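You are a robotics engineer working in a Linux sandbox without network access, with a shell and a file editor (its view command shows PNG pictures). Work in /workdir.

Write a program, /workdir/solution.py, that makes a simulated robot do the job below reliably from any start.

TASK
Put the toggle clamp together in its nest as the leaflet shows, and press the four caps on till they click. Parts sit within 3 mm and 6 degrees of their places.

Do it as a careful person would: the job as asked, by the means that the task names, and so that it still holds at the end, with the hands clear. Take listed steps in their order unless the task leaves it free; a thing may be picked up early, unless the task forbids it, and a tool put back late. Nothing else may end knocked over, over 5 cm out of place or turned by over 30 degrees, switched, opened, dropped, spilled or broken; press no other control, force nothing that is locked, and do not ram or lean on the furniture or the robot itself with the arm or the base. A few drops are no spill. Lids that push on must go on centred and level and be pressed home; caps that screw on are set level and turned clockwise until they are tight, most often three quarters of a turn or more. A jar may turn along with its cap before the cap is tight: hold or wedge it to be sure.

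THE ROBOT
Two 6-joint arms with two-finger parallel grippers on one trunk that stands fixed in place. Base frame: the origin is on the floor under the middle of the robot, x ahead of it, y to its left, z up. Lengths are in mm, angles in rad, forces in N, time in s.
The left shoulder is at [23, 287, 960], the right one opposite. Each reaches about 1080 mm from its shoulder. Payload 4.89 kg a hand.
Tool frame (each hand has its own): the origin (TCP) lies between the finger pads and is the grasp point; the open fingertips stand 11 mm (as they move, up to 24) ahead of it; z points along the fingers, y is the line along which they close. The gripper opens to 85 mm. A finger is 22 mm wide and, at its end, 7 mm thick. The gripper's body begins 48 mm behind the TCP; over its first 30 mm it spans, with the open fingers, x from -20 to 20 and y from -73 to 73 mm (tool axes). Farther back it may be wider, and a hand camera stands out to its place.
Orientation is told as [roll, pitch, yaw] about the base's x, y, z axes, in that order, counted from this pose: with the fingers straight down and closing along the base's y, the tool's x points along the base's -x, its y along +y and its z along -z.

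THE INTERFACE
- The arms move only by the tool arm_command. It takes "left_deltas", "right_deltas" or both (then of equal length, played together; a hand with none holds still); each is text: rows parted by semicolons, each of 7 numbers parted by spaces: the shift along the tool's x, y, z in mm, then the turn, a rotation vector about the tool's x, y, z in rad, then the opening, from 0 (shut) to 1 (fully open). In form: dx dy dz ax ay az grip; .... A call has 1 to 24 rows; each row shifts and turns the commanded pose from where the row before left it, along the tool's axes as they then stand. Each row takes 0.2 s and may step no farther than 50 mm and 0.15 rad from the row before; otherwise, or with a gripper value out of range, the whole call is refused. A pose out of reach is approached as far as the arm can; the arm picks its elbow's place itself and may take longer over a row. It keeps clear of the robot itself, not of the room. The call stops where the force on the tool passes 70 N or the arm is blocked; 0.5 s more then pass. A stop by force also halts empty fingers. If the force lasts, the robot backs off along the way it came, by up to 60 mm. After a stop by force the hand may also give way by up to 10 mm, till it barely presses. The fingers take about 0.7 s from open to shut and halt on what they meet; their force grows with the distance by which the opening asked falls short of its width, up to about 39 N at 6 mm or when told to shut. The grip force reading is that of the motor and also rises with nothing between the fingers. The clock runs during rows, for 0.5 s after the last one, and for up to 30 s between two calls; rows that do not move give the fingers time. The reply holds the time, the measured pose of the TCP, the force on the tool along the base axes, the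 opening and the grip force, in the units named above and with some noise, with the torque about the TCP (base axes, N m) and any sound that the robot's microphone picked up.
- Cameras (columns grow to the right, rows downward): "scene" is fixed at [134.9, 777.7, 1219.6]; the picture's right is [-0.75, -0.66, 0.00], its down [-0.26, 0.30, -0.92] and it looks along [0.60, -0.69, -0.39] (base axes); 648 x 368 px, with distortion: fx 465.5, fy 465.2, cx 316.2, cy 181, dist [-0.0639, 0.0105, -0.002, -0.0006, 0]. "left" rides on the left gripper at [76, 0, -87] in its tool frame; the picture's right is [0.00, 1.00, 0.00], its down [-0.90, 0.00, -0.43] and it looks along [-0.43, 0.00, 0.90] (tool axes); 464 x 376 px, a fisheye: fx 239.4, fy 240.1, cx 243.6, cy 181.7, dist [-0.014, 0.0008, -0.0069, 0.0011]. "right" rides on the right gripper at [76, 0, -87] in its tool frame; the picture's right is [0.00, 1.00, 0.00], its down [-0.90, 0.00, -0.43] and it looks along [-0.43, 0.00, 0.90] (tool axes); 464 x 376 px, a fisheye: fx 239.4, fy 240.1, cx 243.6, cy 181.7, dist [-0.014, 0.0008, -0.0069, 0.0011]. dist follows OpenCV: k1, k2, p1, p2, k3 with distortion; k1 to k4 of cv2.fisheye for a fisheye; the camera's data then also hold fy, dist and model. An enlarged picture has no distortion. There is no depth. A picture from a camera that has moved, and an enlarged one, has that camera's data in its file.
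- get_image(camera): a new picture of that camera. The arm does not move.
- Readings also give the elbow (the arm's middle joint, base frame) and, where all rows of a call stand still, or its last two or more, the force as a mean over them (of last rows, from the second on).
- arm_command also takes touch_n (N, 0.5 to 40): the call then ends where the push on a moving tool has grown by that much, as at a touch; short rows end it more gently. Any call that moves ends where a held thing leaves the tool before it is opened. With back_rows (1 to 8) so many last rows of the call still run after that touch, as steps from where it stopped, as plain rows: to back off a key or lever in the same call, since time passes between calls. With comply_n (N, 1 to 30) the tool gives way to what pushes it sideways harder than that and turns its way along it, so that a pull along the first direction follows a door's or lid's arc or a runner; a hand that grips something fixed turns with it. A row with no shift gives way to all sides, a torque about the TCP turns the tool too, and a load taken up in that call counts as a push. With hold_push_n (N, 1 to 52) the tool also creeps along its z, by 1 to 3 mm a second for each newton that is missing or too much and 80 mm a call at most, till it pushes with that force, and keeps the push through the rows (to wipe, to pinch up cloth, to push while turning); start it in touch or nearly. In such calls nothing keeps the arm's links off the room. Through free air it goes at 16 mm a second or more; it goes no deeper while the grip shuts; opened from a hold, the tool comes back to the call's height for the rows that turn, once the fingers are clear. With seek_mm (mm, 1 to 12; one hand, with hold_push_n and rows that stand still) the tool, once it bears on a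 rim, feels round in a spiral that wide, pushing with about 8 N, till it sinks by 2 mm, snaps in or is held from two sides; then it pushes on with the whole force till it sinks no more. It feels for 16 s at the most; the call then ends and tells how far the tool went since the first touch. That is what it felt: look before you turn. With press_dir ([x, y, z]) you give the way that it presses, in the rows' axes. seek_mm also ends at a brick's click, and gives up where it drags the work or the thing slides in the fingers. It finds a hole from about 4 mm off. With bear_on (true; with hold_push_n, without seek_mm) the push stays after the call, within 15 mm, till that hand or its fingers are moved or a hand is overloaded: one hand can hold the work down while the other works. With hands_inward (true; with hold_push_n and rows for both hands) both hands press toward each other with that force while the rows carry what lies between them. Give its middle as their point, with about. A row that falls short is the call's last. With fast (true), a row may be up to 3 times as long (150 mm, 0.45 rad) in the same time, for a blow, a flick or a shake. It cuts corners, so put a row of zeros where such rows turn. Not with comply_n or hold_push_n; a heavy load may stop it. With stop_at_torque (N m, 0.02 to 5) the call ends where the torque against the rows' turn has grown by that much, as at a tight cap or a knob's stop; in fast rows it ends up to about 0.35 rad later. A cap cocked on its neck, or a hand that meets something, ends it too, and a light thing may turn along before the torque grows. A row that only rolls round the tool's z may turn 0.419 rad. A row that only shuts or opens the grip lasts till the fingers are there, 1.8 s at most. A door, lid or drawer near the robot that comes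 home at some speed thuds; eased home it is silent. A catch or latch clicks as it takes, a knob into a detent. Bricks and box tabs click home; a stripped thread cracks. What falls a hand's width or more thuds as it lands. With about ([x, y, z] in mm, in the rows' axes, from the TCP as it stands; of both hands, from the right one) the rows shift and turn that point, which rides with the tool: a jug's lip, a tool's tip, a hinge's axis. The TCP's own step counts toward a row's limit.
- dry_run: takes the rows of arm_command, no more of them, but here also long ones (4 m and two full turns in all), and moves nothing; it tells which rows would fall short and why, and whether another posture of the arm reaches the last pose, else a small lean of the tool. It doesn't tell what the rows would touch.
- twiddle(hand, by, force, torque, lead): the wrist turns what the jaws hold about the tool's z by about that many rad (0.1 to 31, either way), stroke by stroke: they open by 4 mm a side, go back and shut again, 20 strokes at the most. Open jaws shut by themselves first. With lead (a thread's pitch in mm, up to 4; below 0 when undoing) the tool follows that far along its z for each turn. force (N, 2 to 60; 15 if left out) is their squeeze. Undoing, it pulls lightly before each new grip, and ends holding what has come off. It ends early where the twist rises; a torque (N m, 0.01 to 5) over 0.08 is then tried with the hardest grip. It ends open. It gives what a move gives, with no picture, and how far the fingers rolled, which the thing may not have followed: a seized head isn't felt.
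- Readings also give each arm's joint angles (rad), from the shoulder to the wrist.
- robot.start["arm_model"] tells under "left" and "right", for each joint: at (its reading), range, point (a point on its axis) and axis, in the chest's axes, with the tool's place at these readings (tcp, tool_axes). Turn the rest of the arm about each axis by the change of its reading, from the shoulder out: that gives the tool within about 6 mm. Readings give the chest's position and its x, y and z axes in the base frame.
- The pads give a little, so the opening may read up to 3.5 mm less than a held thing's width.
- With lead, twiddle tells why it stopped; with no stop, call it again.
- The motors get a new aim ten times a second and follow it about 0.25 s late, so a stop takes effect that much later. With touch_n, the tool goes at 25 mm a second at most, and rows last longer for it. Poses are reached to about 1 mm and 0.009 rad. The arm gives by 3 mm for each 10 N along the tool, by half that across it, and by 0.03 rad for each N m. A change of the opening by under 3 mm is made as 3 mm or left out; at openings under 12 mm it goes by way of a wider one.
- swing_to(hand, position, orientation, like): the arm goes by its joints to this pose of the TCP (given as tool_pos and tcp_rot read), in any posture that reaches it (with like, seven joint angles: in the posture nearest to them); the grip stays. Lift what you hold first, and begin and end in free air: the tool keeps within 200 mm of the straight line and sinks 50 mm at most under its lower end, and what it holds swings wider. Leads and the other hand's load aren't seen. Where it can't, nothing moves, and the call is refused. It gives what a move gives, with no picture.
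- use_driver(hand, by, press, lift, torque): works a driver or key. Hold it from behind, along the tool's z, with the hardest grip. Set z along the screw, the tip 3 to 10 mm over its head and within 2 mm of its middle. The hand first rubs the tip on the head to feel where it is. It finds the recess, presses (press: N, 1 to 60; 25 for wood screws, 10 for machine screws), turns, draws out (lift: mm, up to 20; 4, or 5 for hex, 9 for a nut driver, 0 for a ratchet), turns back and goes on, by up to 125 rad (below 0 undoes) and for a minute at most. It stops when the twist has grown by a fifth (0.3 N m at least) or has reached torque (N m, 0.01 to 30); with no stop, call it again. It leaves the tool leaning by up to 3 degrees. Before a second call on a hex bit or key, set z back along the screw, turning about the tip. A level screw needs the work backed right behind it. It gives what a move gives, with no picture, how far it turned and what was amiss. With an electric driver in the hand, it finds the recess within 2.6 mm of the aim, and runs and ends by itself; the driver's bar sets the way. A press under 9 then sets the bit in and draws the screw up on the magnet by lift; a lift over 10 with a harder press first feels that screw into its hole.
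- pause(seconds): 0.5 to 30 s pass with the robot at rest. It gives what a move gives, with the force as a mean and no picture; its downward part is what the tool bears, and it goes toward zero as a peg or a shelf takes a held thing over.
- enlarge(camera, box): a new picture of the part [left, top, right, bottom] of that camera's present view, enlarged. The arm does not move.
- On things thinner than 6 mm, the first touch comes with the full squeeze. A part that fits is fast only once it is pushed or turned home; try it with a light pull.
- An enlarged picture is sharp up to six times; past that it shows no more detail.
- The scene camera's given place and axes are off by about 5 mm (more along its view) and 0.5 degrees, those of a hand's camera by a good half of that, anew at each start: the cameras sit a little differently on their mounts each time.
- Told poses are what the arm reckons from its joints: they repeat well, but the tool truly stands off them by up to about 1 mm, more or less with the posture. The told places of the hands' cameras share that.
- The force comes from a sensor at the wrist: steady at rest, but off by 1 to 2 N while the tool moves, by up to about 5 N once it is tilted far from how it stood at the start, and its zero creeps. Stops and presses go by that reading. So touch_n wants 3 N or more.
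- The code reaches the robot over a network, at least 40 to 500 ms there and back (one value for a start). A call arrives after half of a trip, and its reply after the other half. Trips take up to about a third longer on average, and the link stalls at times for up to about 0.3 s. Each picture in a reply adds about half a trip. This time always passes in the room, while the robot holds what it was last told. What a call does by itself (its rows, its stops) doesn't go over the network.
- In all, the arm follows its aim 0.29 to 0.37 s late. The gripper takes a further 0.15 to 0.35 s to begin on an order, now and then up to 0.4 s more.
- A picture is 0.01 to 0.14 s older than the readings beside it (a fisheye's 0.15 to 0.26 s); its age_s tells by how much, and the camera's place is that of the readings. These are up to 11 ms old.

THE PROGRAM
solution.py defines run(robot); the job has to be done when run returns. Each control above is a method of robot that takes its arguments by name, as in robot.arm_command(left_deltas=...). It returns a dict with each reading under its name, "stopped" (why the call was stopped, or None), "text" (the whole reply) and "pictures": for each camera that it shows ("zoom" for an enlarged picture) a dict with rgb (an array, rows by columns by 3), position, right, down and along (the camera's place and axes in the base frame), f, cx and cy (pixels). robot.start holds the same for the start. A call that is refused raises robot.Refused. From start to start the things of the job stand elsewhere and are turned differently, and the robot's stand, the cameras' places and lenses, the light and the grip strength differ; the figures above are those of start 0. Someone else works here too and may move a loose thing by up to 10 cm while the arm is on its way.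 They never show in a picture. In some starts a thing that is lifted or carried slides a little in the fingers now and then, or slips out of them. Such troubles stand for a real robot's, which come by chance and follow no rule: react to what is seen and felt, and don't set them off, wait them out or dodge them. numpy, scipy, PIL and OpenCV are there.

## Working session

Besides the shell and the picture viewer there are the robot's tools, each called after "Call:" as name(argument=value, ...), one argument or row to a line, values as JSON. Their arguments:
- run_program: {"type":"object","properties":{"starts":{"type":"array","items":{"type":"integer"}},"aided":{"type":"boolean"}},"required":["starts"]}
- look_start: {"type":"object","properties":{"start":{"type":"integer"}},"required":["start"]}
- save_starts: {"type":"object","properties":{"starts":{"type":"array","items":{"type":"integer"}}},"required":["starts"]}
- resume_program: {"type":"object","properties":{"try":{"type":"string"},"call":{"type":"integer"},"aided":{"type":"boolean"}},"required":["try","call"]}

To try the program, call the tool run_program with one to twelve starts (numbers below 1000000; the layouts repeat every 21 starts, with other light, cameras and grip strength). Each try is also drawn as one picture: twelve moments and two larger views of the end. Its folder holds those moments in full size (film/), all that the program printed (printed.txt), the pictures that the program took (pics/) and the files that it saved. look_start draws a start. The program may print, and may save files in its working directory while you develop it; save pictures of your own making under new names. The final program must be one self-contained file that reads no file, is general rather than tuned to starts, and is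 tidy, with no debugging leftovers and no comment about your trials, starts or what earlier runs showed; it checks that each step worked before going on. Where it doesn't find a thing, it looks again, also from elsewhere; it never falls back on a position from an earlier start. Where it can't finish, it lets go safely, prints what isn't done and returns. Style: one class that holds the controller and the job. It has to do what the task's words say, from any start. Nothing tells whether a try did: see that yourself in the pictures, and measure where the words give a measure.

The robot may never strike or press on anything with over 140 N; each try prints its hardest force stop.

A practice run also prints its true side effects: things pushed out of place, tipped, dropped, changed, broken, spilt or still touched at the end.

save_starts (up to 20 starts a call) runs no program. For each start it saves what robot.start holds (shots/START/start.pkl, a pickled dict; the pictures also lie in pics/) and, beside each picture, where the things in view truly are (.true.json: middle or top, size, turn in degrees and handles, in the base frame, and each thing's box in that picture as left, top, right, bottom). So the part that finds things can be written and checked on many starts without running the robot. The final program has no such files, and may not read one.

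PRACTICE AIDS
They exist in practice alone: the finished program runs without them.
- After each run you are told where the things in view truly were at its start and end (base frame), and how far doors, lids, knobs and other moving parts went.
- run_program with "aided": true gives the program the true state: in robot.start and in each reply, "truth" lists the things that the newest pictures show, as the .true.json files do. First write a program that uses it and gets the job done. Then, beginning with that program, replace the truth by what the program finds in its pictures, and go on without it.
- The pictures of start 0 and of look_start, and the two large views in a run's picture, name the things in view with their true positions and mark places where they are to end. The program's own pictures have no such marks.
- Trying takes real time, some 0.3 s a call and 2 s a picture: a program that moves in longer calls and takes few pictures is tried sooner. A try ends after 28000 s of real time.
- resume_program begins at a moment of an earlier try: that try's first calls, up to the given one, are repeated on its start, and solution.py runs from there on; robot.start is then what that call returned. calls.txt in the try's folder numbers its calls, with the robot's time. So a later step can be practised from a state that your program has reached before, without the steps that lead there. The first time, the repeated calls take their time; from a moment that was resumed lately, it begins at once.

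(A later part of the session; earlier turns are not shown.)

View /tmp/m.png

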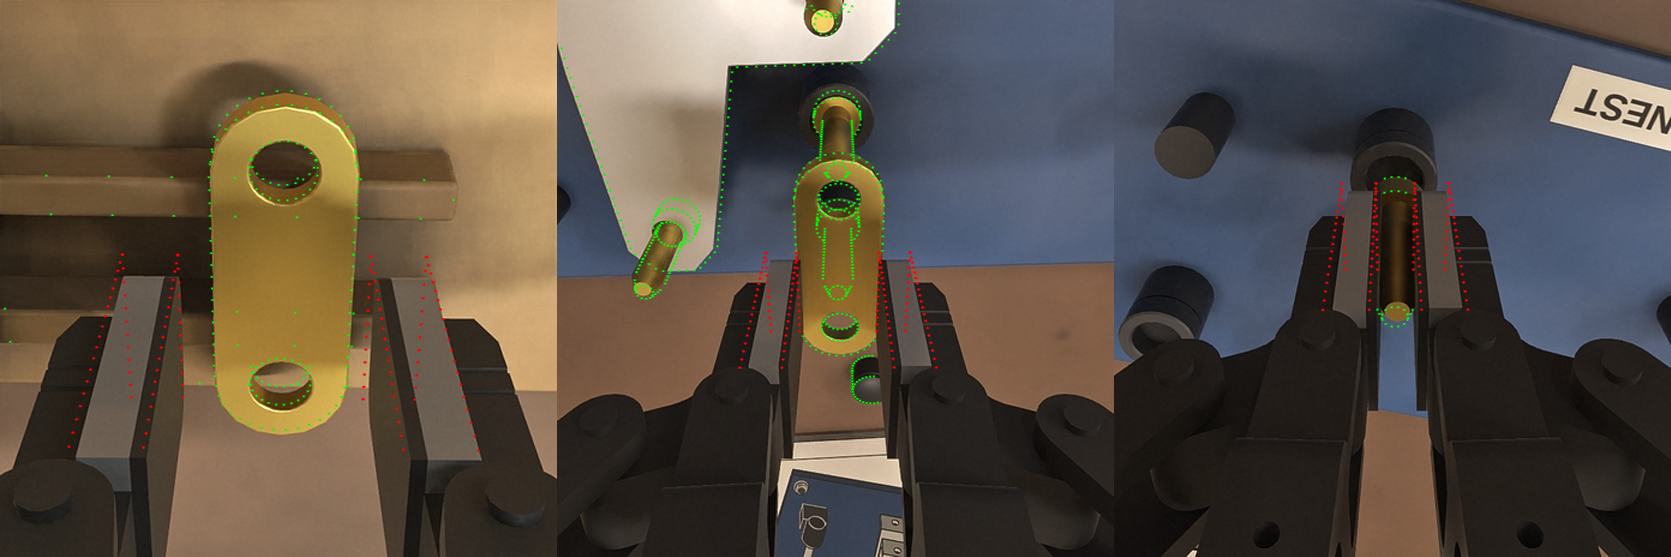

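```bash
cd /workdir && ls && ls src dev runs | head -120 && wc -l src/*.py && cat src/10_head.py
```

```text
__pycache__
dev
pics
runs
shots
solution.py
src
start0
dev:
base.py
build.sh
calL.npy
calR.npy
collect.py
evalplan.py
evalsurvey.py
ex1.py
ex2.py
full.py
harness.py
lg
lib.py
lst.py
meas.py
mont.py
plan_map.py
show.py

runs:
002_start1
003_start0
004_start0
005_start0
006_start0
007_start1
007_start14
007_start5
008_start0
008_start10
008_start12
008_start15
008_start16
008_start17
008_start18
008_start19
008_start2
008_start4
008_start6
008_start9
009_start1
009_start18
009_start5
010_start18
010_start2
010_start5

src:
10_head.py
20_vision.py
30_motion.py
40_looking.py
50_finding.py
60_planning.py
70_job.py
90_run.py
  413 src/10_head.py
  270 src/20_vision.py
  125 src/30_motion.py
  167 src/40_looking.py
  214 src/50_finding.py
  109 src/60_planning.py
  176 src/70_job.py
    4 src/90_run.py
 1478 total
"""Assemble the toggle clamp in its nest, in the order of the leaflet.

Lengths are in mm, angles in rad and poses are 4 x 4 matrices. The nest's frame has its origin on the
plate under socket A, x along the plate toward the spindle's block, y away from the label and z up.
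"""
from itertools import product
from types import SimpleNamespace

import cv2
import numpy as np
from scipy.optimize import least_squares
from scipy.spatial.transform import Rotation

HANDS = ("right", "left")
UP = np.array([0.0, 0.0, 1.0])
FINGERS_DOWN = np.diag([-1.0, 1.0, -1.0])
FULL_GAP = 85.0
NOMINAL_BENCH_HEIGHT = 740.0
BENCH_BROWN = np.array([144.0, 109.0, 86.0])
WALL_GAP = 10.0  # between the bench and the walls
LEAFLET_SLOPE = np.radians(61)
PLATE = 8.0  # thickness of the nest's plate and of the parts board
SOCKETS = {"A": (0.0, 0.0), "B": (-1.0, 33.0), "C": (0.0, 68.0), "D": (50.0, 66.0)}
SOCKET_FLOOR, PIN_TIP = 14.0, 51.0
COUNTS = {"board": 1, "rest": 1, "handle": 1, "upper cheek": 1, "lower cheek": 1, "arm": 1, "spindle": 1,
          "link": 2, "pin": 4, "bush": 2, "cap": 4}
FIXTURES, SMALL = ("board", "rest"), ("pin", "bush", "cap")
TILTS = {"pin": (0, 95.5), "bush": (0, 90), "cap": (0, 90, 180), "lower cheek": (-9,), "spindle": (92,)}  # at rest, degrees
ROUND = (*SMALL, "spindle")
GRIPS = {  # a point between the pads, the turn that lays y along the closing line, the width, the faces' extents in x and z
    "pin": [((0, 0, 19), (0, 0, 0), 8, (0, 0), (-12, 13))],
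    "bush": [((0, 0, 6), (0, 0, 0), 14, (0, 0), (-6, 6))],
    "cap": [((0, 0, 6), (0, 0, 0), 16, (0, 0), (-6, 5.5))],
    "spindle": [((0, 0, -39), (0, 0, 0), 8, (0, 0), (-20, 20))],
    "link": [((0, 17.5, 2), (0, 0, np.pi / 2), 19, (-17, 17), (-2, 2))],
    "lower cheek": [((9, -1.5, 2), (0, 0, 0), 35, (-18, 16), (-2, 2))],
    "upper cheek": [((32, -17, 12), (0, 0, 0), 4, (-30, 30), (-8, 7))],
    "arm": [((x, -1.7, 6), (0, 0, 0), 22.5, (-20, 20), (-6, 6)) for x in (30, 72, 95)],
    "handle": [((-66, 33, 6), (0, 0, 0), 22, (-20, 12), (-7, 7)),
               ((-0.2, 7, 6), (0, 0, np.pi / 2), 23.7, (-12, 13), (-6, 6))],
}
ROUGH_GRIPS = {  # good enough to shift a part, not to fit it
    "bush": [((0, 0, 6), (np.pi / 2, 0, 0), 12, (-5, 5), (-5, 5))],
    "cap": [((0, 0, 6.5), (np.pi / 2, 0, 0), 13, (-2, 2), (-2, 2))],
    "lower cheek": [((47, 31, 2), (0, 0, 1.5), 41.5, (-11, 6), (-2, 2)),
                    *(((9, -1.5, 2), (bank, 0, 0), 37, (-18, 16), (-5, -1)) for bank in (-0.2, 0.2))],
}
PLAY = 3.0  # between each open finger and the part
TOUCH = 4.0  # N
CRUISE = 72.0  # no part reaches this height, so hands travel above it

ARM_BASE = {"left": np.array([60.0, 420.0, 960.0]), "right": np.array([60.0, -420.0, 960.0])}
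WRIST_OFFSET = {"left": -134.0, "right": 134.0}
UPPER_ARM, FOREARM, WRIST_LINK, WRIST_TO_TCP = 425.0, 392.0, 100.0, 242.0
ARM_RADIUS = 62.0
TUCKED = (-0.2, 1.9, 0.0, 0.0)  # shoulder, elbow, pitch and bank of an arm that is drawn back


# ---------------------------------------------------------------- poses

def turn(x=0.0, y=0.0, z=0.0):
    """The rotation matrix of a rotation vector."""
    return cv2.Rodrigues(np.array([x, y, z], float))[0]


def angles(rotation):
    """The rotation vector of a rotation matrix."""
    return Rotation.from_matrix(rotation).as_rotvec()


def pose(place=(0, 0, 0), rotation=np.eye(3)):
    result = np.eye(4)
    result[:3, :3], result[:3, 3] = rotation, place
    return result


def shifted(poses, by):
    result = np.array(poses)
    result[..., :3, 3] += by
    return result


def carry(frame, points):
    return np.asarray(points, float) @ frame[:3, :3].T + frame[:3, 3]


def carry_all(frames, points):
    return points @ frames[:, :3, :3].transpose(0, 2, 1) + frames[:, None, :3, 3]


def unit(vectors):
    return vectors / np.maximum(np.linalg.norm(vectors, axis=-1, keepdims=True), 1e-9)


def ramp(values, low, high):
    return np.clip((values - low) / (high - low), 0, 1)


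def circle(count):
    return np.arange(count) * 2 * np.pi / count


def disc(radius):
    return np.uint8(np.hypot(*np.mgrid[-int(radius):int(radius) + 1, -int(radius):int(radius) + 1]) <= radius + 0.3)


inverse = np.linalg.inv
length = np.linalg.norm


def seat(socket, z, rotation=np.eye(3)):
    return pose((*SOCKETS[socket], z), rotation)


STEPS = [*(("pin", seat(socket, SOCKET_FLOOR)) for socket in "ABCD"),
         ("lower cheek", seat("A", 20)), ("link", seat("B", 20, turn(z=-1 / 35))),
         ("bush", seat("A", 24)), ("bush", seat("D", 24)),
         ("handle", seat("A", 24)), ("arm", seat("C", 24)),
         ("link", seat("B", 36, turn(z=-1 / 35))), ("upper cheek", seat("A", 36)),
         *(("cap", seat(socket, 40)) for socket in "ABCD"),
         ("spindle", pose((130.4, 66, 30), turn(x=-np.pi / 2)))]


# ---------------------------------------------------------------- shapes

def trace(corners, step, closed=True):
    """Evenly spread points along a polygon, and its direction at each."""
    corners = np.asarray(corners, float)
    points, ways = [], []
    for a, b in zip(corners if closed else corners[:-1], np.roll(corners, -1, 0)):
        count = max(1, round(length(b - a) / step))
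        points.append(a + (np.arange(count)[:, None] + 0.5) / count * (b - a))
        ways.append(np.tile(unit(b - a), (count, 1)))
    return np.vstack(points), np.vstack(ways)


def ring(radius, centre=(0, 0), count=24):
    return np.add(centre, radius * np.c_[np.cos(circle(count)), np.sin(circle(count))])


def box(x0, x1, y0, y1):
    return [(x0, y0), (x1, y0), (x1, y1), (x0, y1)]


def at_height(points, z):
    return np.c_[points, np.full(len(points), float(z))]


def stencil(outlines):
    """A test for points that lie clearly within the first outline and outside the others."""
    low, high = np.min(outlines[0], 0) - 1, np.max(outlines[0], 0) + 1
    scale = min(8.0, 900 / max(high - low))
    mask = np.zeros(np.ceil((high - low) * scale).astype(int)[::-1], np.uint8)
    for index, outline in enumerate(outlines):
        cv2.fillPoly(mask, [np.int32((np.array(outline) - low) * scale * 16)], int(index == 0), shift=4)
    mask = cv2.erode(mask, np.ones((5, 5), np.uint8)).astype(bool)

    def within(x, y):
        column = np.clip((x - low[0]) * scale + 0.5, 0, mask.shape[1] - 1).astype(int)
        return mask[np.clip((y - low[1]) * scale + 0.5, 0, mask.shape[0] - 1).astype(int), column]
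    return within


def prism(colour, outline, z0, z1, holes=(), step=2.5, rims=None):
    """A plate with round holes (x, y, radius). Its edges at the heights rims are looked for in pictures."""
    loops = [np.array(outline, float)] + [ring(r, (x, y)) for x, y, r in holes]
    within = stencil(loops)
    low, high = loops[0].min(0), loops[0].max(0)
    grain = max(0.7, max(high - low) / 450)
    x, y = np.meshgrid(np.arange(low[0], high[0], grain), np.arange(low[1], high[1], grain))
    face = np.c_[x.ravel(), y.ravel()][within(x, y).ravel()]
    wall = np.vstack([trace(loop, grain)[0] for loop in loops])
    skin = [at_height(face, z0), at_height(face, z1)] + [at_height(wall, z) for z in np.arange(z0, z1 + 0.1, 0.8)]
    edges = [(at_height(p, z), at_height(way, 0)) for p, way in (trace(loop, step) for loop in loops)
             for z in ((z0, z1) if rims is None else rims)]
    return SimpleNamespace(colour=colour, skin=np.vstack(skin), edges=edges, flanks=[],
                           holds=lambda p: within(p[..., 0], p[..., 1]) & (p[..., 2] > z0 + 0.2) & (p[..., 2] < z1 - 0.2))


def lathe(colour, profile, rims, centre=(0, 0)):
    """A turned body: its profile (radius, z) runs up the outside; the rims are looked for in pictures."""
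    profile = np.array(profile, float)
    within = stencil([profile if profile[:, 0].min() > 0 else np.where(profile == 0, (-2, 0), profile)])
    skin = [at_height(ring(r, centre, int(9 * r) + 1), z) for r, z in trace(profile, 0.7)[0] if r > 0]
    edges = []
    for r, z in rims:
        points, ways = trace(ring(r, centre, max(12, round(4 * r))), np.inf)
        edges.append((at_height(centre + r * unit(points - centre), z), at_height(ways, 0)))
    flanks = [trace((a, b), 1.5, False) for a, b in zip(profile, profile[1:]) if b[1] - a[1] > 2.5 and a[0] > 0]
    return SimpleNamespace(colour=colour, skin=np.vstack(skin), edges=edges, flanks=flanks, centre=np.array(centre),
                           holds=lambda p: within(np.hypot(p[..., 0] - centre[0], p[..., 1] - centre[1]), p[..., 2]))


def thinned(points, step):
    return points[np.unique(np.round(points / step) @ (1, 4096, 4096 ** 2), return_index=True)[1]]


def shape(*solids):
    skin = np.vstack([solid.skin for solid in solids])
    middle = (skin.min(0) + skin.max(0)) / 2
    edges = [edge for solid in solids for edge in solid.edges]
    return SimpleNamespace(solids=solids, skin=skin, middle=middle, radius=length(skin - middle, axis=1).max(),
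                           sparse=thinned(skin, 3),
                           points=np.vstack([e[0] for e in edges]), ways=np.vstack([e[1] for e in edges]))


def post(radius, top, centre):
    return lathe("dark", [(0, 0), (radius, 0), (radius, top), (0, top)], [(radius, top)], centre)


def build_shapes():
    """The parts and fixtures, each in its own frame. A flat part's origin lies under one of its holes."""
    cheek = [(-17, -19), (67, -19), (67, 16), (63.2, 72), (56.2, 79.5), (44, 79.5), (37, 72), (25, 16), (-9, 16), (-17, 8)]
    cheek_holes = [(0, 0, 4.4), (50, 66, 4.4)]
    flange = box(-17, 67, -19, -15)
    link = [(9.5 * np.cos(a), 9.5 * np.sin(a) + (35 if k < 9 else 0))
            for k, a in enumerate(np.r_[np.linspace(0, np.pi, 9), np.linspace(np.pi, 2 * np.pi, 9)])]
    arm = [(-11, -5), (-4, -13), (126, -13), (126, 9), (-4, 10), (-11, 5)]
    handle = [(-12, -5), (-5.5, -12), (5, -12), (12, -5), (11.5, 39), (5.5, 45), (-12, 45), (-12, 41), (-50.5, 40.5),
              (-50.5, 25.5), (-12, 21)]
    sleeve = [(-135, 25), (-132, 22), (-53.5, 22), (-50.5, 25), (-50.5, 41), (-53.5, 44), (-132, 44), (-135, 41)]
    socket = [(0, 0), (10.4, 0), (10.4, 20), (6.9, 20), (6.9, SOCKET_FLOOR), (0, SOCKET_FLOOR)]
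    nut = [(4, 0), (7, 0), (7, 6.7), (4, 6.7)]
    return {
        "pin": shape(lathe("brass", [(0, 0), (6.5, 0), (6.5, 6), (4, 6), (4, 32), (2.25, 37), (0, 37)],
                           [(6.5, 0), (6.5, 6), (2.25, 37)])),
        "bush": shape(lathe("bronze", [(4.4, 0), (7, 0), (7, 12), (4.4, 12)],
                            [(6.9, 0.2), (6.9, 11.8), (4.5, 0.2), (4.5, 11.8)])),
        "cap": shape(lathe("dark", [(4.3, 0), (8, 0), (8, 11.5), (4, 12.7), (0, 13), (0, 11), (4.3, 11)],
                           [(7.9, 0.1), (8, 11.5), (4.5, 0)])),
        "link": shape(prism("brass", link, 0, 4, [(0, 0, 4.4), (0, 35, 4.4)], step=2)),
        "lower cheek": shape(prism("steel", cheek, 0, 4, cheek_holes, rims=[4]),
                             prism("steel", flange, -15, 0.5, rims=[-15], step=5)),
        "upper cheek": shape(prism("steel", cheek, 0, 4, cheek_holes, rims=[4]),
                             prism("steel", flange, 3.5, 19, rims=[19], step=4)),
        "arm": shape(prism("steel", arm, 0, 12, [(0, 0, 4.4), (50, -2, 7.4)], rims=[12]),
                     prism("steel", box(125, 136, -13, 9), 0, 2, rims=[]),
                     prism("steel", box(134.8, 144, -13, 9), 0, 12, rims=[12])),
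        "handle": shape(prism("steel", handle, 0, 12, [(0, 0, 7.4), (-1, 33, 4.4)], rims=[12], step=2),
                        prism("red", sleeve, -3, 15, rims=[13.5], step=6)),
        "spindle": shape(lathe("dark", [(0, -83), (8, -83), (10, -81), (10, -65), (6, -60), (0, -60)], [(8, -83), (6, -60)]),
                         lathe("steel", [(0, -61), (4, -61), (4, 26), (0, 26)], [(4, 26)]),
                         *(lathe("steel", np.add(nut, (0, z)), [(6.5, z), (6.5, z + 6.7)]) for z in (-18.7, 12))),
        "nest": shape(prism("blue", box(-145, 159.5, -40, 100), -PLATE, 0, rims=[-0.3], step=8),
                      *(lathe("dark", socket, [(10.37, 20), (6.9, 20)], centre) for centre in SOCKETS.values()),
                      post(7, 20.4, (49.2, 5.1)), post(7, 24.3, (97.4, 66.1)), post(8, 20.8, (-100, 33.4)),
                      prism("dark", box(118.3, 141.9, -9.7, 2.3), 0, 19.8, rims=[19.8]),
                      prism("steel", box(-114, -36, -34, -16), -1, 0.2, rims=[]),
                      *(prism("dark", ring(7, centre), 0, 6, rims=[]) for centre in product((-133, 149), (-28, 88.5)))),
        "board": shape(prism("wood", box(-100, 100, -85, 85), 0, PLATE, rims=[PLATE], step=8),
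                       *(prism("wood", box(-4, 96, y - 3, y + 3), 0, 18, rims=[18], step=8) for y in (44, 66)),
                       *(prism("steel", ring(3, (x, 56), 8), 0, 18, rims=[18]) for x in (-74, -29))),
        "rest": shape(prism("wood", box(-120, 120, -50, 50), 0, 4, rims=[4], step=8),
                      *(prism("wood", box(-120, 120, y - 4, y + 4), 0, 24, rims=[24], step=8) for y in (-30, 12))),
        "bench": shape(prism("bench", box(-590, 610, -220, 480), -PLATE - 3, -PLATE, rims=[-PLATE], step=20)),
        "leaflet": shape(prism("steel", box(-220, 220, 0, 305), -3, 0, rims=[0], step=8)),
    }


def fingertip(gap):
    """How far the fingertips stand ahead of the TCP at an opening."""
    return np.sqrt(57.15 ** 2 - (gap / 2 - 5.8) ** 2) - 32.55


def gripper_boxes(gap):
    """The gripper as boxes [[low corner], [high corner]] in the tool's frame."""
    tip, inner = fingertip(gap), gap / 2
    finger = np.array([[(-11, inner, tip - 37.5), (11, inner + 7, tip)],
                       [(-7.5, inner + 6, tip - 42), (7.5, inner + 13.5, tip - 6)],
                       [(-19.5, inner, tip - 65), (19.5, inner + 16, tip - 38)],
                       [(-14, inner + 14, tip - 70), (14, inner + 34, tip - 44)]])
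    body = [[(-20, -42, -100), (20, 42, -48)], [(-14, -73, -95), (14, 73, -52)], [(-38, -38, -215), (38, 38, -100)],
            [(-57, -17, -122), (-28, 17, -82)], [(38, -6, -127), (70, 6, -103)], [(65, -15, -118), (98, 15, -83)]]
    return np.concatenate([finger, np.sort(finger * (1, -1, 1), axis=1), body])


def box_skin(corners, step):
    axes = [np.linspace(a, b, int(np.ceil((b - a) / step)) + 1) for a, b in zip(*corners)]
    points = np.stack(np.meshgrid(*axes), -1).reshape(-1, 3)
    return points[((points == corners[0]) | (points == corners[1])).any(1)]


def gripper_skin(gap):
    return np.vstack([box_skin(corners, step) for corners, step in zip(gripper_boxes(gap), 2 * [4, 5, 8, 9] + 6 * [14])])


def holds_for(name, form, grip):
    """The poses of the tool, in a part's frame, that take it by a grip, and what speaks against each."""
    centre, axes, width, along, up = grip[0], turn(*grip[1]), *grip[2:]
    leans = circle(48) if name in ROUND else np.radians(np.arange(-45, 46, 5))
    pad = np.array(list(product(np.arange(-9, 9.1, 2.25), (0.4, 1.2, 2.2, 3.3, 4.5, 6, 8.5, 11))))
    faces = np.mgrid[along[0]:along[1] + 0.1:1, 0:1, up[0]:up[1] + 0.1:0.5].reshape(3, -1).T
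    body = (thinned(form.skin, 2) - centre) @ axes
    body = body[np.abs(body[:, 1]) < width / 2 + 40]
    boxes = gripper_boxes(width + 2 * PLAY)[[0, 1, 2, 8]] + [(-1.5, 0, 0), (1.5, 0, 0.5)]
    boxes[0, 0, 1] -= PLAY - 0.9
    tools, costs = [], []
    for rotation in turns(leans, 1) @ FINGERS_DOWN:
        places = np.c_[pad[:, 0], 0 * pad[:, 0], fingertip(width) - pad[:, 1]]
        touched, skin = faces @ rotation + places[:, None], body @ rotation + places[:, None]
        bite = np.minimum(11 - np.abs(touched[..., 0]), fingertip(width) - touched[..., 2])
        skin[..., 1] = np.abs(skin[..., 1])
        free = ~np.any([((skin > low) & (skin < high)).all(2).any(1) for low, high in boxes], 0)
        for place, depth in zip(places[free & (bite.max(1) > 2)], bite[free & (bite.max(1) > 2)]):
            contact = faces[depth > 0.3]
            lever = length(centre + axes @ contact.mean(0) - form.sparse.mean(0))
            costs.append(2 / depth.max() + 5 / (length(np.ptp(contact, axis=0)) + 0.5) + lever / 100)
            tools.append(pose(centre, axes @ rotation) @ pose(-place))
    flips = [np.eye(4)] if name in ROUND else [np.eye(4), pose(rotation=turn(z=np.pi))]
    return SimpleNamespace(tools=np.vstack([tools @ flip for flip in flips]), costs=np.tile(costs, len(flips)), width=width)


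def along_pads(tool):
    """The steepest way up that keeps to the plane of the finger pads."""
    return unit(UP - tool[2, 1] * tool[:3, 1])


def twins(name, frame):
    """The poses at which a part looks as it does at frame."""
    if name in ROUND:
        spins = circle(24) if abs(frame[2, 2]) > 0.7 else circle(2) + np.arctan2(frame[2, 1], frame[2, 0])
        frames = np.array([frame @ pose(rotation=turn(z=spin)) for spin in spins])
        return np.vstack([frames, frames @ pose((0, 0, 12), turn(y=np.pi))]) if name == "bush" else frames
    return np.array([frame, frame @ pose((0, 35, 0), turn(z=np.pi))] if name == "link" else [frame])


def outline_from(form, eye):
    """The edges and flanks of a shape, seen from eye (in the shape's frame): points and directions."""
    points, ways = [form.points], [form.ways]
    for solid in form.solids:
        for spots, slopes in solid.flanks:
            off = eye[:2] - solid.centre
            cosine = (spots[:, 0] + slopes[:, 0] / slopes[:, 1] * (eye[2] - spots[:, 1])) / max(length(off), 1e-6)
            seen = np.abs(cosine) < 0.9
            for side in (-1, 1):
                azimuth = np.arctan2(off[1], off[0]) + side * np.arccos(cosine[seen])
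                out = np.c_[np.cos(azimuth), np.sin(azimuth)]
                points.append(np.c_[solid.centre + out * spots[seen, :1], spots[seen, 1]])
                ways.append(np.c_[out * slopes[seen, :1], slopes[seen, 1]])
    return np.vstack(points), np.vstack(ways)


def pose_gap(form, first, second):
    """How far a shape's points lie apart at two poses, at the most."""
    return length(carry(first, form.sparse) - carry(second, form.sparse), axis=1).max()


def hidden_by(form, frame, points, eye):
    """Which of the points a shape at the pose frame hides from eye."""
    back = inverse(frame)
    points, eye = carry(back, points), carry(back, eye)
    steps = np.r_[0.7, 1.3, np.arange(2, 16), np.arange(16, 75, 2.5)]
    rays = points[:, None] + steps[:, None] * unit(eye - points)[:, None]
    return np.any([solid.holds(rays).any(1) for solid in form.solids], 0)


# ---------------------------------------------------------------- pictures

def camera_pose(picture):
    axes = Rotation.from_matrix(np.c_[picture["right"], picture["down"], picture["along"]])
    return pose(picture["position"], axes.as_matrix())


def project(view, points):
    """The pixels at which a view shows points."""
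    x, y, z = np.moveaxis((points - view.camera[:3, 3]) @ view.camera[:3, :3], -1, 0)
    if view.model == "fisheye":
        r = np.hypot(x, y) + 1e-9
        angle = np.minimum(np.arctan2(r, z), 1.4)
        scale = angle * np.polyval(np.r_[view.dist[::-1], 1], angle ** 2) / r
        x, y = x * scale, y * scale
    else:
        x, y = x / np.maximum(z, 1), y / np.maximum(z, 1)
        if view.model == "radial":
            k1, k2, p1, p2, k3 = view.dist
            r2 = np.minimum(x * x + y * y, 2)
            scale = 1 + r2 * (k1 + r2 * (k2 + r2 * k3))
            x, y = x * scale + 2 * p1 * x * y + p2 * (r2 + 2 * x * x), y * scale + p1 * (r2 + 2 * y * y) + 2 * p2 * x * y
    return np.stack([view.cx + view.fx * x, view.cy + view.fy * y], -1)


def sample(image, pixels):
    pixels = np.float32(pixels)
    return cv2.remap(image, pixels[..., 0], pixels[..., 1], cv2.INTER_LINEAR, borderMode=cv2.BORDER_REPLICATE)


def behind_gripper(view, points, margin=1.0):
    """Which of the points the camera's own gripper hides."""
    hidden = np.zeros(len(points), bool)
    if view.tool is None:
        return hidden
    back = inverse(view.tool)
    eye = carry(back, view.camera[:3, 3])
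    way = carry(back, points) - eye
    near = way[:, 0] < -0.5 * way[:, 2]
    way = way[near]
    boxes = gripper_boxes(view.gap)[:10] + margin * np.array([(-1, -0.7, -1), (1, 0.7, 1)])
    crossings = (boxes[:, :, None] - eye) / np.where(np.abs(way) < 1e-6, 1e-6, way)
    enter, leave = crossings.min(1).max(-1), crossings.max(1).min(-1)
    hidden[near] = ((enter < leave) & (enter < 1) & (leave > 0)).any(0)
    return hidden


def in_picture(view, pixels):
    height, width = view.rgb.shape[:2]
    inside = (pixels > 2).all(-1) & (pixels[..., 0] < width - 3) & (pixels[..., 1] < height - 3)
    if view.model == "fisheye":
        inside &= length(pixels - (view.cx, view.cy), axis=-1) < 0.98 * view.fx
    return inside


def visible(view, points):
    return in_picture(view, project(view, points)) & ~behind_gripper(view, points)
```

```bash
cd /workdir && cat src/30_motion.py src/70_job.py src/90_run.py
```

```text
class ClampAssembler:
    """Finds the parts, plans how to hold them and fits them one by one. Poses are in the nest's frame."""

    def __init__(self, robot):
        self.robot = robot
        self.readings = robot.start
        self.shapes = build_shapes()
        self.holds, self.rough_holds = (
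            {name: [holds_for(name, self.shapes[name], grip) for grip in table.get(name, ())] for name in GRIPS}
            for table in (GRIPS, ROUGH_GRIPS))
        self.base = {camera: np.eye(4) for camera in (*HANDS, "scene")}  # the base frame, as each camera reckons it
        self.correction = {camera: np.eye(4) for camera in self.base}
        self.bench_colour = {camera: np.log(BENCH_BROWN) for camera in self.base}
        self.mount = {hand: inverse(self.tool(hand)) @ camera_pose(robot.start["pictures"][hand]) for hand in HANDS}
        self.gap = {hand: FULL_GAP for hand in HANDS}
        self.hull = np.vstack([box_skin(corners, 40) for corners in gripper_boxes(FULL_GAP)])
        self.bench = None  # its least and greatest x and y
        self.nest = self.thing("nest", np.eye(4))
        self.leaflet = None
        self.things = []
        self.hands = []  # those that reach the nest and are calibrated
        self.held = None
        self.lost = []  # places where a part went missing

    def thing(self, name, frame):
        return SimpleNamespace(name=name, form=self.shapes[name], frame=frame, fitted=False)

    # ------------------------------------------------------------ moving

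    def tool(self, hand):
        rotation = Rotation.from_euler("xyz", self.readings[f"{hand}_tcp_rot"]).as_matrix() @ FINGERS_DOWN
        return self.base[hand] @ pose(self.readings[f"{hand}_tool_pos"], rotation)

    def opening(self, hand):
        return self.readings[f"{hand}_gripper_width"]

    def send(self, hand, poses, **options):
        """One call that leads the tool from where it stands through poses; return why it stopped, if it did."""
        steps = [inverse(a) @ b for a, b in zip([self.tool(hand), *poses], poses)]
        rows = [(*step[:3, 3], *angles(step[:3, :3]), self.gap[hand] / FULL_GAP) for step in steps]
        text = ";".join(" ".join(f"{value:.5f}" for value in row) for row in rows)
        self.readings = self.robot.arm_command(**{f"{hand}_deltas": text}, **options)
        return self.readings["stopped"]

    def slide(self, hand, goal, step=40.0, **options):
        """Move in a straight line; return why it stopped, if it did."""
        start = self.tool(hand)
        shift, spin = goal[:3, 3] - start[:3, 3], angles(goal[:3, :3] @ start[:3, :3].T)
        count = int(max(min(length(shift) / step, 22), length(spin) / 0.13)) + 1
        shares = np.arange(1, count + 1) / count
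        return self.send(hand, [pose(start[:3, 3] + s * shift, turn(*s * spin) @ start[:3, :3]) for s in shares], **options)

    def settle(self, hand, goal, tolerance=0.2):
        """Work off what the joints' friction leaves between the tool and the goal."""
        for _ in range(4):
            error = inverse(goal) @ self.tool(hand)
            if length(error[:3, 3]) < tolerance and length(angles(error[:3, :3])) < tolerance / 45:
                break
            self.send(hand, [goal])

    def set_gap(self, hand, gap):
        self.gap[hand] = gap
        self.send(hand, [self.tool(hand)])

    def joints(self, hand, tools):
        return joints_for(hand, inverse(self.base[hand]) @ tools)

    def room_clearance(self, points):
        """How far points lie from the walls, which stand behind the bench and to its right, and from the leaflet."""
        sheet = np.abs(carry(inverse(self.leaflet.frame), points) - self.leaflet.form.middle) - (220, 153, 2)
        walls = (self.bench[1] + WALL_GAP - points[..., :2]).min(-1)
        return np.minimum(walls, length(np.maximum(sheet, 0), axis=-1) - 10)

    def arm_clearance(self, hand, joints):
        """For postures: how clear of the room the arm and its gripper are, and the gripper's lowest height."""
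        tools, balls = arm_at(hand, joints)
        balls, hull = carry(self.base[hand], balls), carry_all(self.base[hand] @ tools, self.hull)
        arm = np.minimum(self.room_clearance(balls), balls[..., 2] - 30).min(1) - ARM_RADIUS
        return np.minimum(arm, self.room_clearance(hull).min(1)), hull[..., 2].min(1)

    def route(self, hand, goal):
        """Poses that lead the tool to a goal by the arm's joints, clear of the room and of the parts."""
        ends = self.joints(hand, np.array([self.tool(hand), goal]))[0]
        load = self.hull[:1] if self.held is None else carry(self.held.in_hand, thinned(self.held.form.sparse, 12))

        def margins(joints):
            room, lowest = self.arm_clearance(hand, joints)
            carried = carry_all(self.base[hand] @ arm_at(hand, joints)[0], load)
            return np.c_[room, self.room_clearance(carried).min(1), lowest - CRUISE, carried[..., 2].min(1) - CRUISE]
        least = np.minimum(margins(ends).min(0) - 2, (8, 8, -4, -4))
        tucked = np.c_[ends[:, 0], np.tile(TUCKED, (2, 1)), ends[:, 5]]
        for first, second in sorted(product((0, 0.1, 0.25, 0.5, 1), repeat=2), key=sum):
            stops = [ends[0], *(ends + np.array([[first], [second]]) * (tucked - ends)), ends[1]]
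            joints = np.vstack([np.linspace(a, b, 60) for a, b in zip(stops, stops[1:])])
            if (margins(joints[::2]) >= least).all():
                tools = self.base[hand] @ arm_at(hand, joints)[0]
                turned = Rotation.from_matrix(tools[1:, :3, :3] @ tools[:-1, :3, :3].transpose(0, 2, 1)).magnitude()
                rows = np.r_[0, np.cumsum(np.maximum(length(np.diff(tools[:, :3, 3], axis=0), axis=1) / 42, turned / 0.13))]
                marks = np.linspace(0, rows[-1], int(rows[-1]) + 2)[1:]
                return list(self.base[hand] @ arm_at(hand, np.array([np.interp(marks, rows, q) for q in joints.T]).T)[0])
        raise RuntimeError(f"the {hand} arm has no free way")

    def travel(self, hand, goal):
        """Go to a goal through free air, with the other arm out of the way, and come to rest there."""
        other = HANDS[hand == "right"]
        for mover, end in ((other, self.parking(other)), (hand, goal)):
            if mover == other and length((self.tool(other) - end)[:3, 3]) < 20:
                continue
            poses = self.route(mover, end) + [end]
            while poses:
                stopped = self.send(mover, poses[:24])
                if stopped and self.held is not None and self.opening(hand) < self.held.width / 2:
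                    return
                if stopped or length((self.tool(mover) - poses[:24][-1])[:3, 3]) > 7:
                    raise RuntimeError(f"the {mover} arm did not get through ({stopped or 'it fell short'})")
                poses = poses[24:]

    def parking(self, hand):
        """A pose drawn back from the bench, turned as far outward as the room allows."""
        outward = -np.sign(WRIST_OFFSET[hand]) * np.arange(0.7, -0.8, -0.1)
        ahead = np.arctan2(*(inverse(self.base["scene"])[:2, 3] - ARM_BASE["left"][:2] * (1, 0))[::-1])
        joints = np.c_[ahead + outward, np.tile((*TUCKED, 0), (len(outward), 1))]
        return self.base[hand] @ arm_at(hand, joints)[0][np.argmax(self.arm_clearance(hand, joints)[0] > 40)]

    # ------------------------------------------------------------ handling

    def gripping(self, hand):
        """Whether the fingers still stand as far apart as the held part is wide."""
        return max(0.4, self.held.width - 4.5) < self.opening(hand) < self.held.width + 4

    def withdraw(self, hand, width):
        """Rise from among the parts, at first along the fingers' faces."""
        tool = self.tool(hand)
        top = self.above(tool, width)
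        if self.held is not None:
            top = self.above_with_load(tool)
        start = shifted(tool, 12 * along_pads(tool))
        top[:2, 3] = start[:2, 3]
        path = [*np.linspace(tool, start, 4)[1:], *np.linspace(start, top, int(length(top - start) / 20) + 2)[1:]]
        return self.send(hand, path)

    def above_with_load(self, tool):
        lowest = carry(tool @ self.held.in_hand, self.held.form.sparse)[:, 2].min()
        return max(self.above(tool, self.held.width), shifted(tool, (CRUISE - lowest) * UP), key=lambda frame: frame[2, 3])

    def pick(self, move, views):
        """Take a part and lift it; return whether the hand has it."""
        hand, part = move.hand, move.part
        part.frame = move.source
        grasp = part.frame @ move.hold
        near = shifted(grasp, 10 * along_pads(grasp))
        self.gap[hand] = move.width + 2 * PLAY
        self.travel(hand, shifted(self.above(grasp, move.width), (near - grasp)[:3, 3] * (1, 1, 0)))
        stopped = self.slide(hand, near, 5, touch_n=TOUCH)
        if not stopped:
            view = self.look(hand, middle_of(part), min(part.form.radius + 10, 70))
            before = part.frame
            self.pinpoint(part, [*views, view])
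            edges, colours = agreement(view, part, self.neighbours(part))
            log("pinpoint", part.name, (inverse(before) @ part.frame)[:3, 3], np.degrees(angles((inverse(before) @ part.frame)[:3, :3])), "agree %.2f %.2f" % (edges, colours), "at", part.frame[:3, 3])
            stopped = edges < 0.45 or colours < 0.2 or pose_gap(part.form, before, part.frame) > 6
        if not stopped:
            grasp = part.frame @ move.hold
            self.settle(hand, shifted(grasp, 5 * along_pads(grasp)), 0.6)
            if self.slide(hand, grasp, 1.5, touch_n=TOUCH):
                stopped = (self.tool(hand) - grasp)[2, 3] > 1.5
                self.slide(hand, shifted(self.tool(hand), 0.7 * UP))
            else:
                self.settle(hand, grasp, 0.4)
        if not stopped:
            part.in_hand, part.width = inverse(self.tool(hand)) @ part.frame, move.width
            part.in_hand[1, 3] = inverse(move.hold)[1, 3]
            self.held = part
            self.set_gap(hand, 0)
            log("closed", self.opening(hand), self.readings[f"{hand}_wrist_force"], "off", (inverse(grasp) @ self.tool(hand))[:3, 3])
            if self.gripping(hand):
                self.forget(part)
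                self.withdraw(hand, move.width)
                log("lifted", self.opening(hand), self.readings[f"{hand}_wrist_force"])
                return self.kept(hand)
            self.release(hand)
        self.withdraw(hand, move.width)
        return False

    def pinpoint(self, part, views):
        """Fit a part to close views from two sides, which also tell its height."""
        tilt = 0.1 if part.name == "lower cheek" else 0.002 if part.name in SMALL else 0.015
        fit(part, views, (2, 2, 3 if part.name == "lower cheek" else 1, tilt, tilt, 0.05), (2, 1.4, 1, 0.7, 0.5, 0.4),
            self.neighbours(part))

    def kept(self, hand):
        """Whether the hand still has its part; if not, note where to look for it."""
        if not self.gripping(hand):
            self.lost.append(self.tool(hand)[:3, 3] * (1, 1, 0))
            self.held = None
        return self.held is not None

    def release(self, hand):
        self.set_gap(hand, self.held.width + 2 * PLAY)
        self.held = None

    def check_hold(self, hand):
        """See how the part sits in the fingers."""
        part, tool = self.held, self.tool(hand)
        part.frame = before = tool @ part.in_hand
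        view = self.look(hand, middle_of(part), min(part.form.radius + 30, 80))
        fit(part, [view], (1.5, 0.3, 1.5, 0.02, 0.05, 0.015), (2.5, 1.8, 1.2, 0.8, 0.6, 0.4), axes=tool[:3, :3])
        nest = self.thing("nest", np.eye(4))
        fit(nest, [view], (1, 1, 1, 1e-4, 1e-4, 0.003), (1.2, 0.8, 0.6, 0.4), [part, *self.neighbours(self.nest)[1:]])
        c = carry(inverse(part.in_hand), (0, 0, 10))
        log("in hand", tool[:3, :3].T @ (carry(part.frame, c) - carry(before, c)), np.degrees(tool[:3, :3].T @ angles(part.frame[:3, :3] @ before[:3, :3].T)),
            "agree %.2f %.2f" % agreement(view, part), "nest", carry(nest.frame, (25, 35, 20)) - (25, 35, 20))
        part.in_hand = inverse(tool) @ part.frame

    def deliver(self, move):
        """Carry the held part to its goal and set it down; return whether it got there."""
        hand, part, goal = move.hand, self.held, shifted(move.goal, move.fall * UP)
        entry = (20 if part.name == "pin" else 36 if part.name == "spindle" else PIN_TIP) if move.final else goal[2, 3]
        entry = max(entry + 4 * (part.name == "spindle") - goal[2, 3], 0)
        self.travel(hand, self.above_with_load(goal @ inverse(part.in_hand)))
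        if not self.kept(hand):
            return False
        self.slide(hand, shifted(goal @ inverse(part.in_hand), (entry + 8) * UP), 5, touch_n=TOUCH)
        if not self.kept(hand):
            return False
        self.check_hold(hand)
        tool = goal @ inverse(part.in_hand)
        self.settle(hand, shifted(tool, (entry + 2) * UP))
        log("hover", (self.tool(hand) - tool)[:3, 3], self.readings[f"{hand}_wrist_force"])
        stopped = self.slide(hand, shifted(tool, -1.0 * UP), 1.2, touch_n=6)
        log("down", stopped, (self.tool(hand) - tool)[:3, 3], self.readings[f"{hand}_wrist_force"])
        if move.final and part.name == "cap":
            down = self.tool(hand)[:3, :3].T @ -UP
            self.send(hand, [self.tool(hand)] * 12, hold_push_n=32, press_dir=[float(x) for x in down])
            log("pressed", (self.tool(hand) - tool)[:3, 3], self.readings[f"{hand}_wrist_force"])
            self.slide(hand, shifted(self.tool(hand), 0.3 * UP))
        elif move.final and (self.tool(hand) - tool)[2, 3] > 2:
            down = self.tool(hand)[:3, :3].T @ -UP
            self.send(hand, [self.tool(hand)] * 4, hold_push_n=10, seek_mm=3, press_dir=[float(x) for x in down])
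            log("sought", (self.tool(hand) - tool)[:3, 3], self.readings[f"{hand}_wrist_force"])
        self.release(hand)
        self.withdraw(hand, move.width)
        part.frame, part.fitted = move.goal, move.final
        self.things.append(part)
        if move.final:
            view = self.go_and_look(hand, middle_of(part), max(part.form.radius + 15, 60), 200, sight=unit(np.array([0, 0.5, -1])))
            seen = self.thing(part.name, part.frame)
            fit(seen, [view], (1, 1, 1, 0.02, 0.02, 0.02), (2, 1.4, 1, 0.7, 0.5), self.neighbours(part))
            log("seated", part.name, middle_of(seen) - middle_of(part), np.degrees(angles(seen.frame[:3, :3] @ part.frame[:3, :3].T)), "agree %.2f %.2f" % agreement(view, seen, self.neighbours(part)))
        return True

    # ------------------------------------------------------------ the job

    def bring(self, wanted, name, seat):
        """Take one of the wanted parts to a seat or, without a seat, out of the way."""
        inspected, detours = None, 0
        for _ in range(24):
            if seat is not None and not wanted():
                self.look_for(name)
            if not wanted():
                return
            moves = (self.plan(part, seat, detours == 0) for part in wanted())
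            move = next((move for move in moves if move is not None), None)
            part = wanted()[0] if move is None else move.part
            hand = self.best_hand(middle_of(part), 200) if move is None else move.hand
            if inspected is None or inspected.hand != hand or length(inspected.point - middle_of(part)) > 15:
                inspected = SimpleNamespace(hand=hand, point=middle_of(part), views=self.inspect(part, hand))
                continue
            if move is None:
                break
            log("MOVE", part.name, hand, "final" * move.final, "cost %.1f" % move.cost, "fall", move.fall, "from", middle_of(part), "tilts",
                [round(np.degrees(np.arccos(-(f @ move.hold)[2, 2]))) for f in (move.source, move.goal)])
            views, inspected = inspected.views, None
            if self.pick(move, views) and self.deliver(move):
                if move.final:
                    return
                detours += 1
        raise RuntimeError(f"the {name} could not be moved")

    def nearest(self, name):
        return sorted((thing for thing in self.loose() if thing.name == name), key=lambda thing: length(middle_of(thing)))

    def in_the_way(self):
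        """The loose parts, other than pins, that lie where the clamp is to be."""
        return [thing for thing in self.loose() if thing.name != "pin" and
                (np.abs(carry(thing.frame, thing.form.sparse)[:, :2] - (5, 30)) < (150, 65)).all(1).any()]

    def prepare(self):
        self.find_workplace()
        for hand in HANDS:
            self.calibrate(hand)
        if not self.hands:
            raise RuntimeError("no hand has a clear view of the nest")
        self.survey()

    def assemble(self):
        for name, seat in STEPS[sum(thing.fitted for thing in self.things):]:
            self.bring(self.in_the_way, "part that lies in the nest", None)
            self.bring(lambda: self.nearest(name), name, seat)


def run(robot):
    ClampAssembler(robot).run()
```

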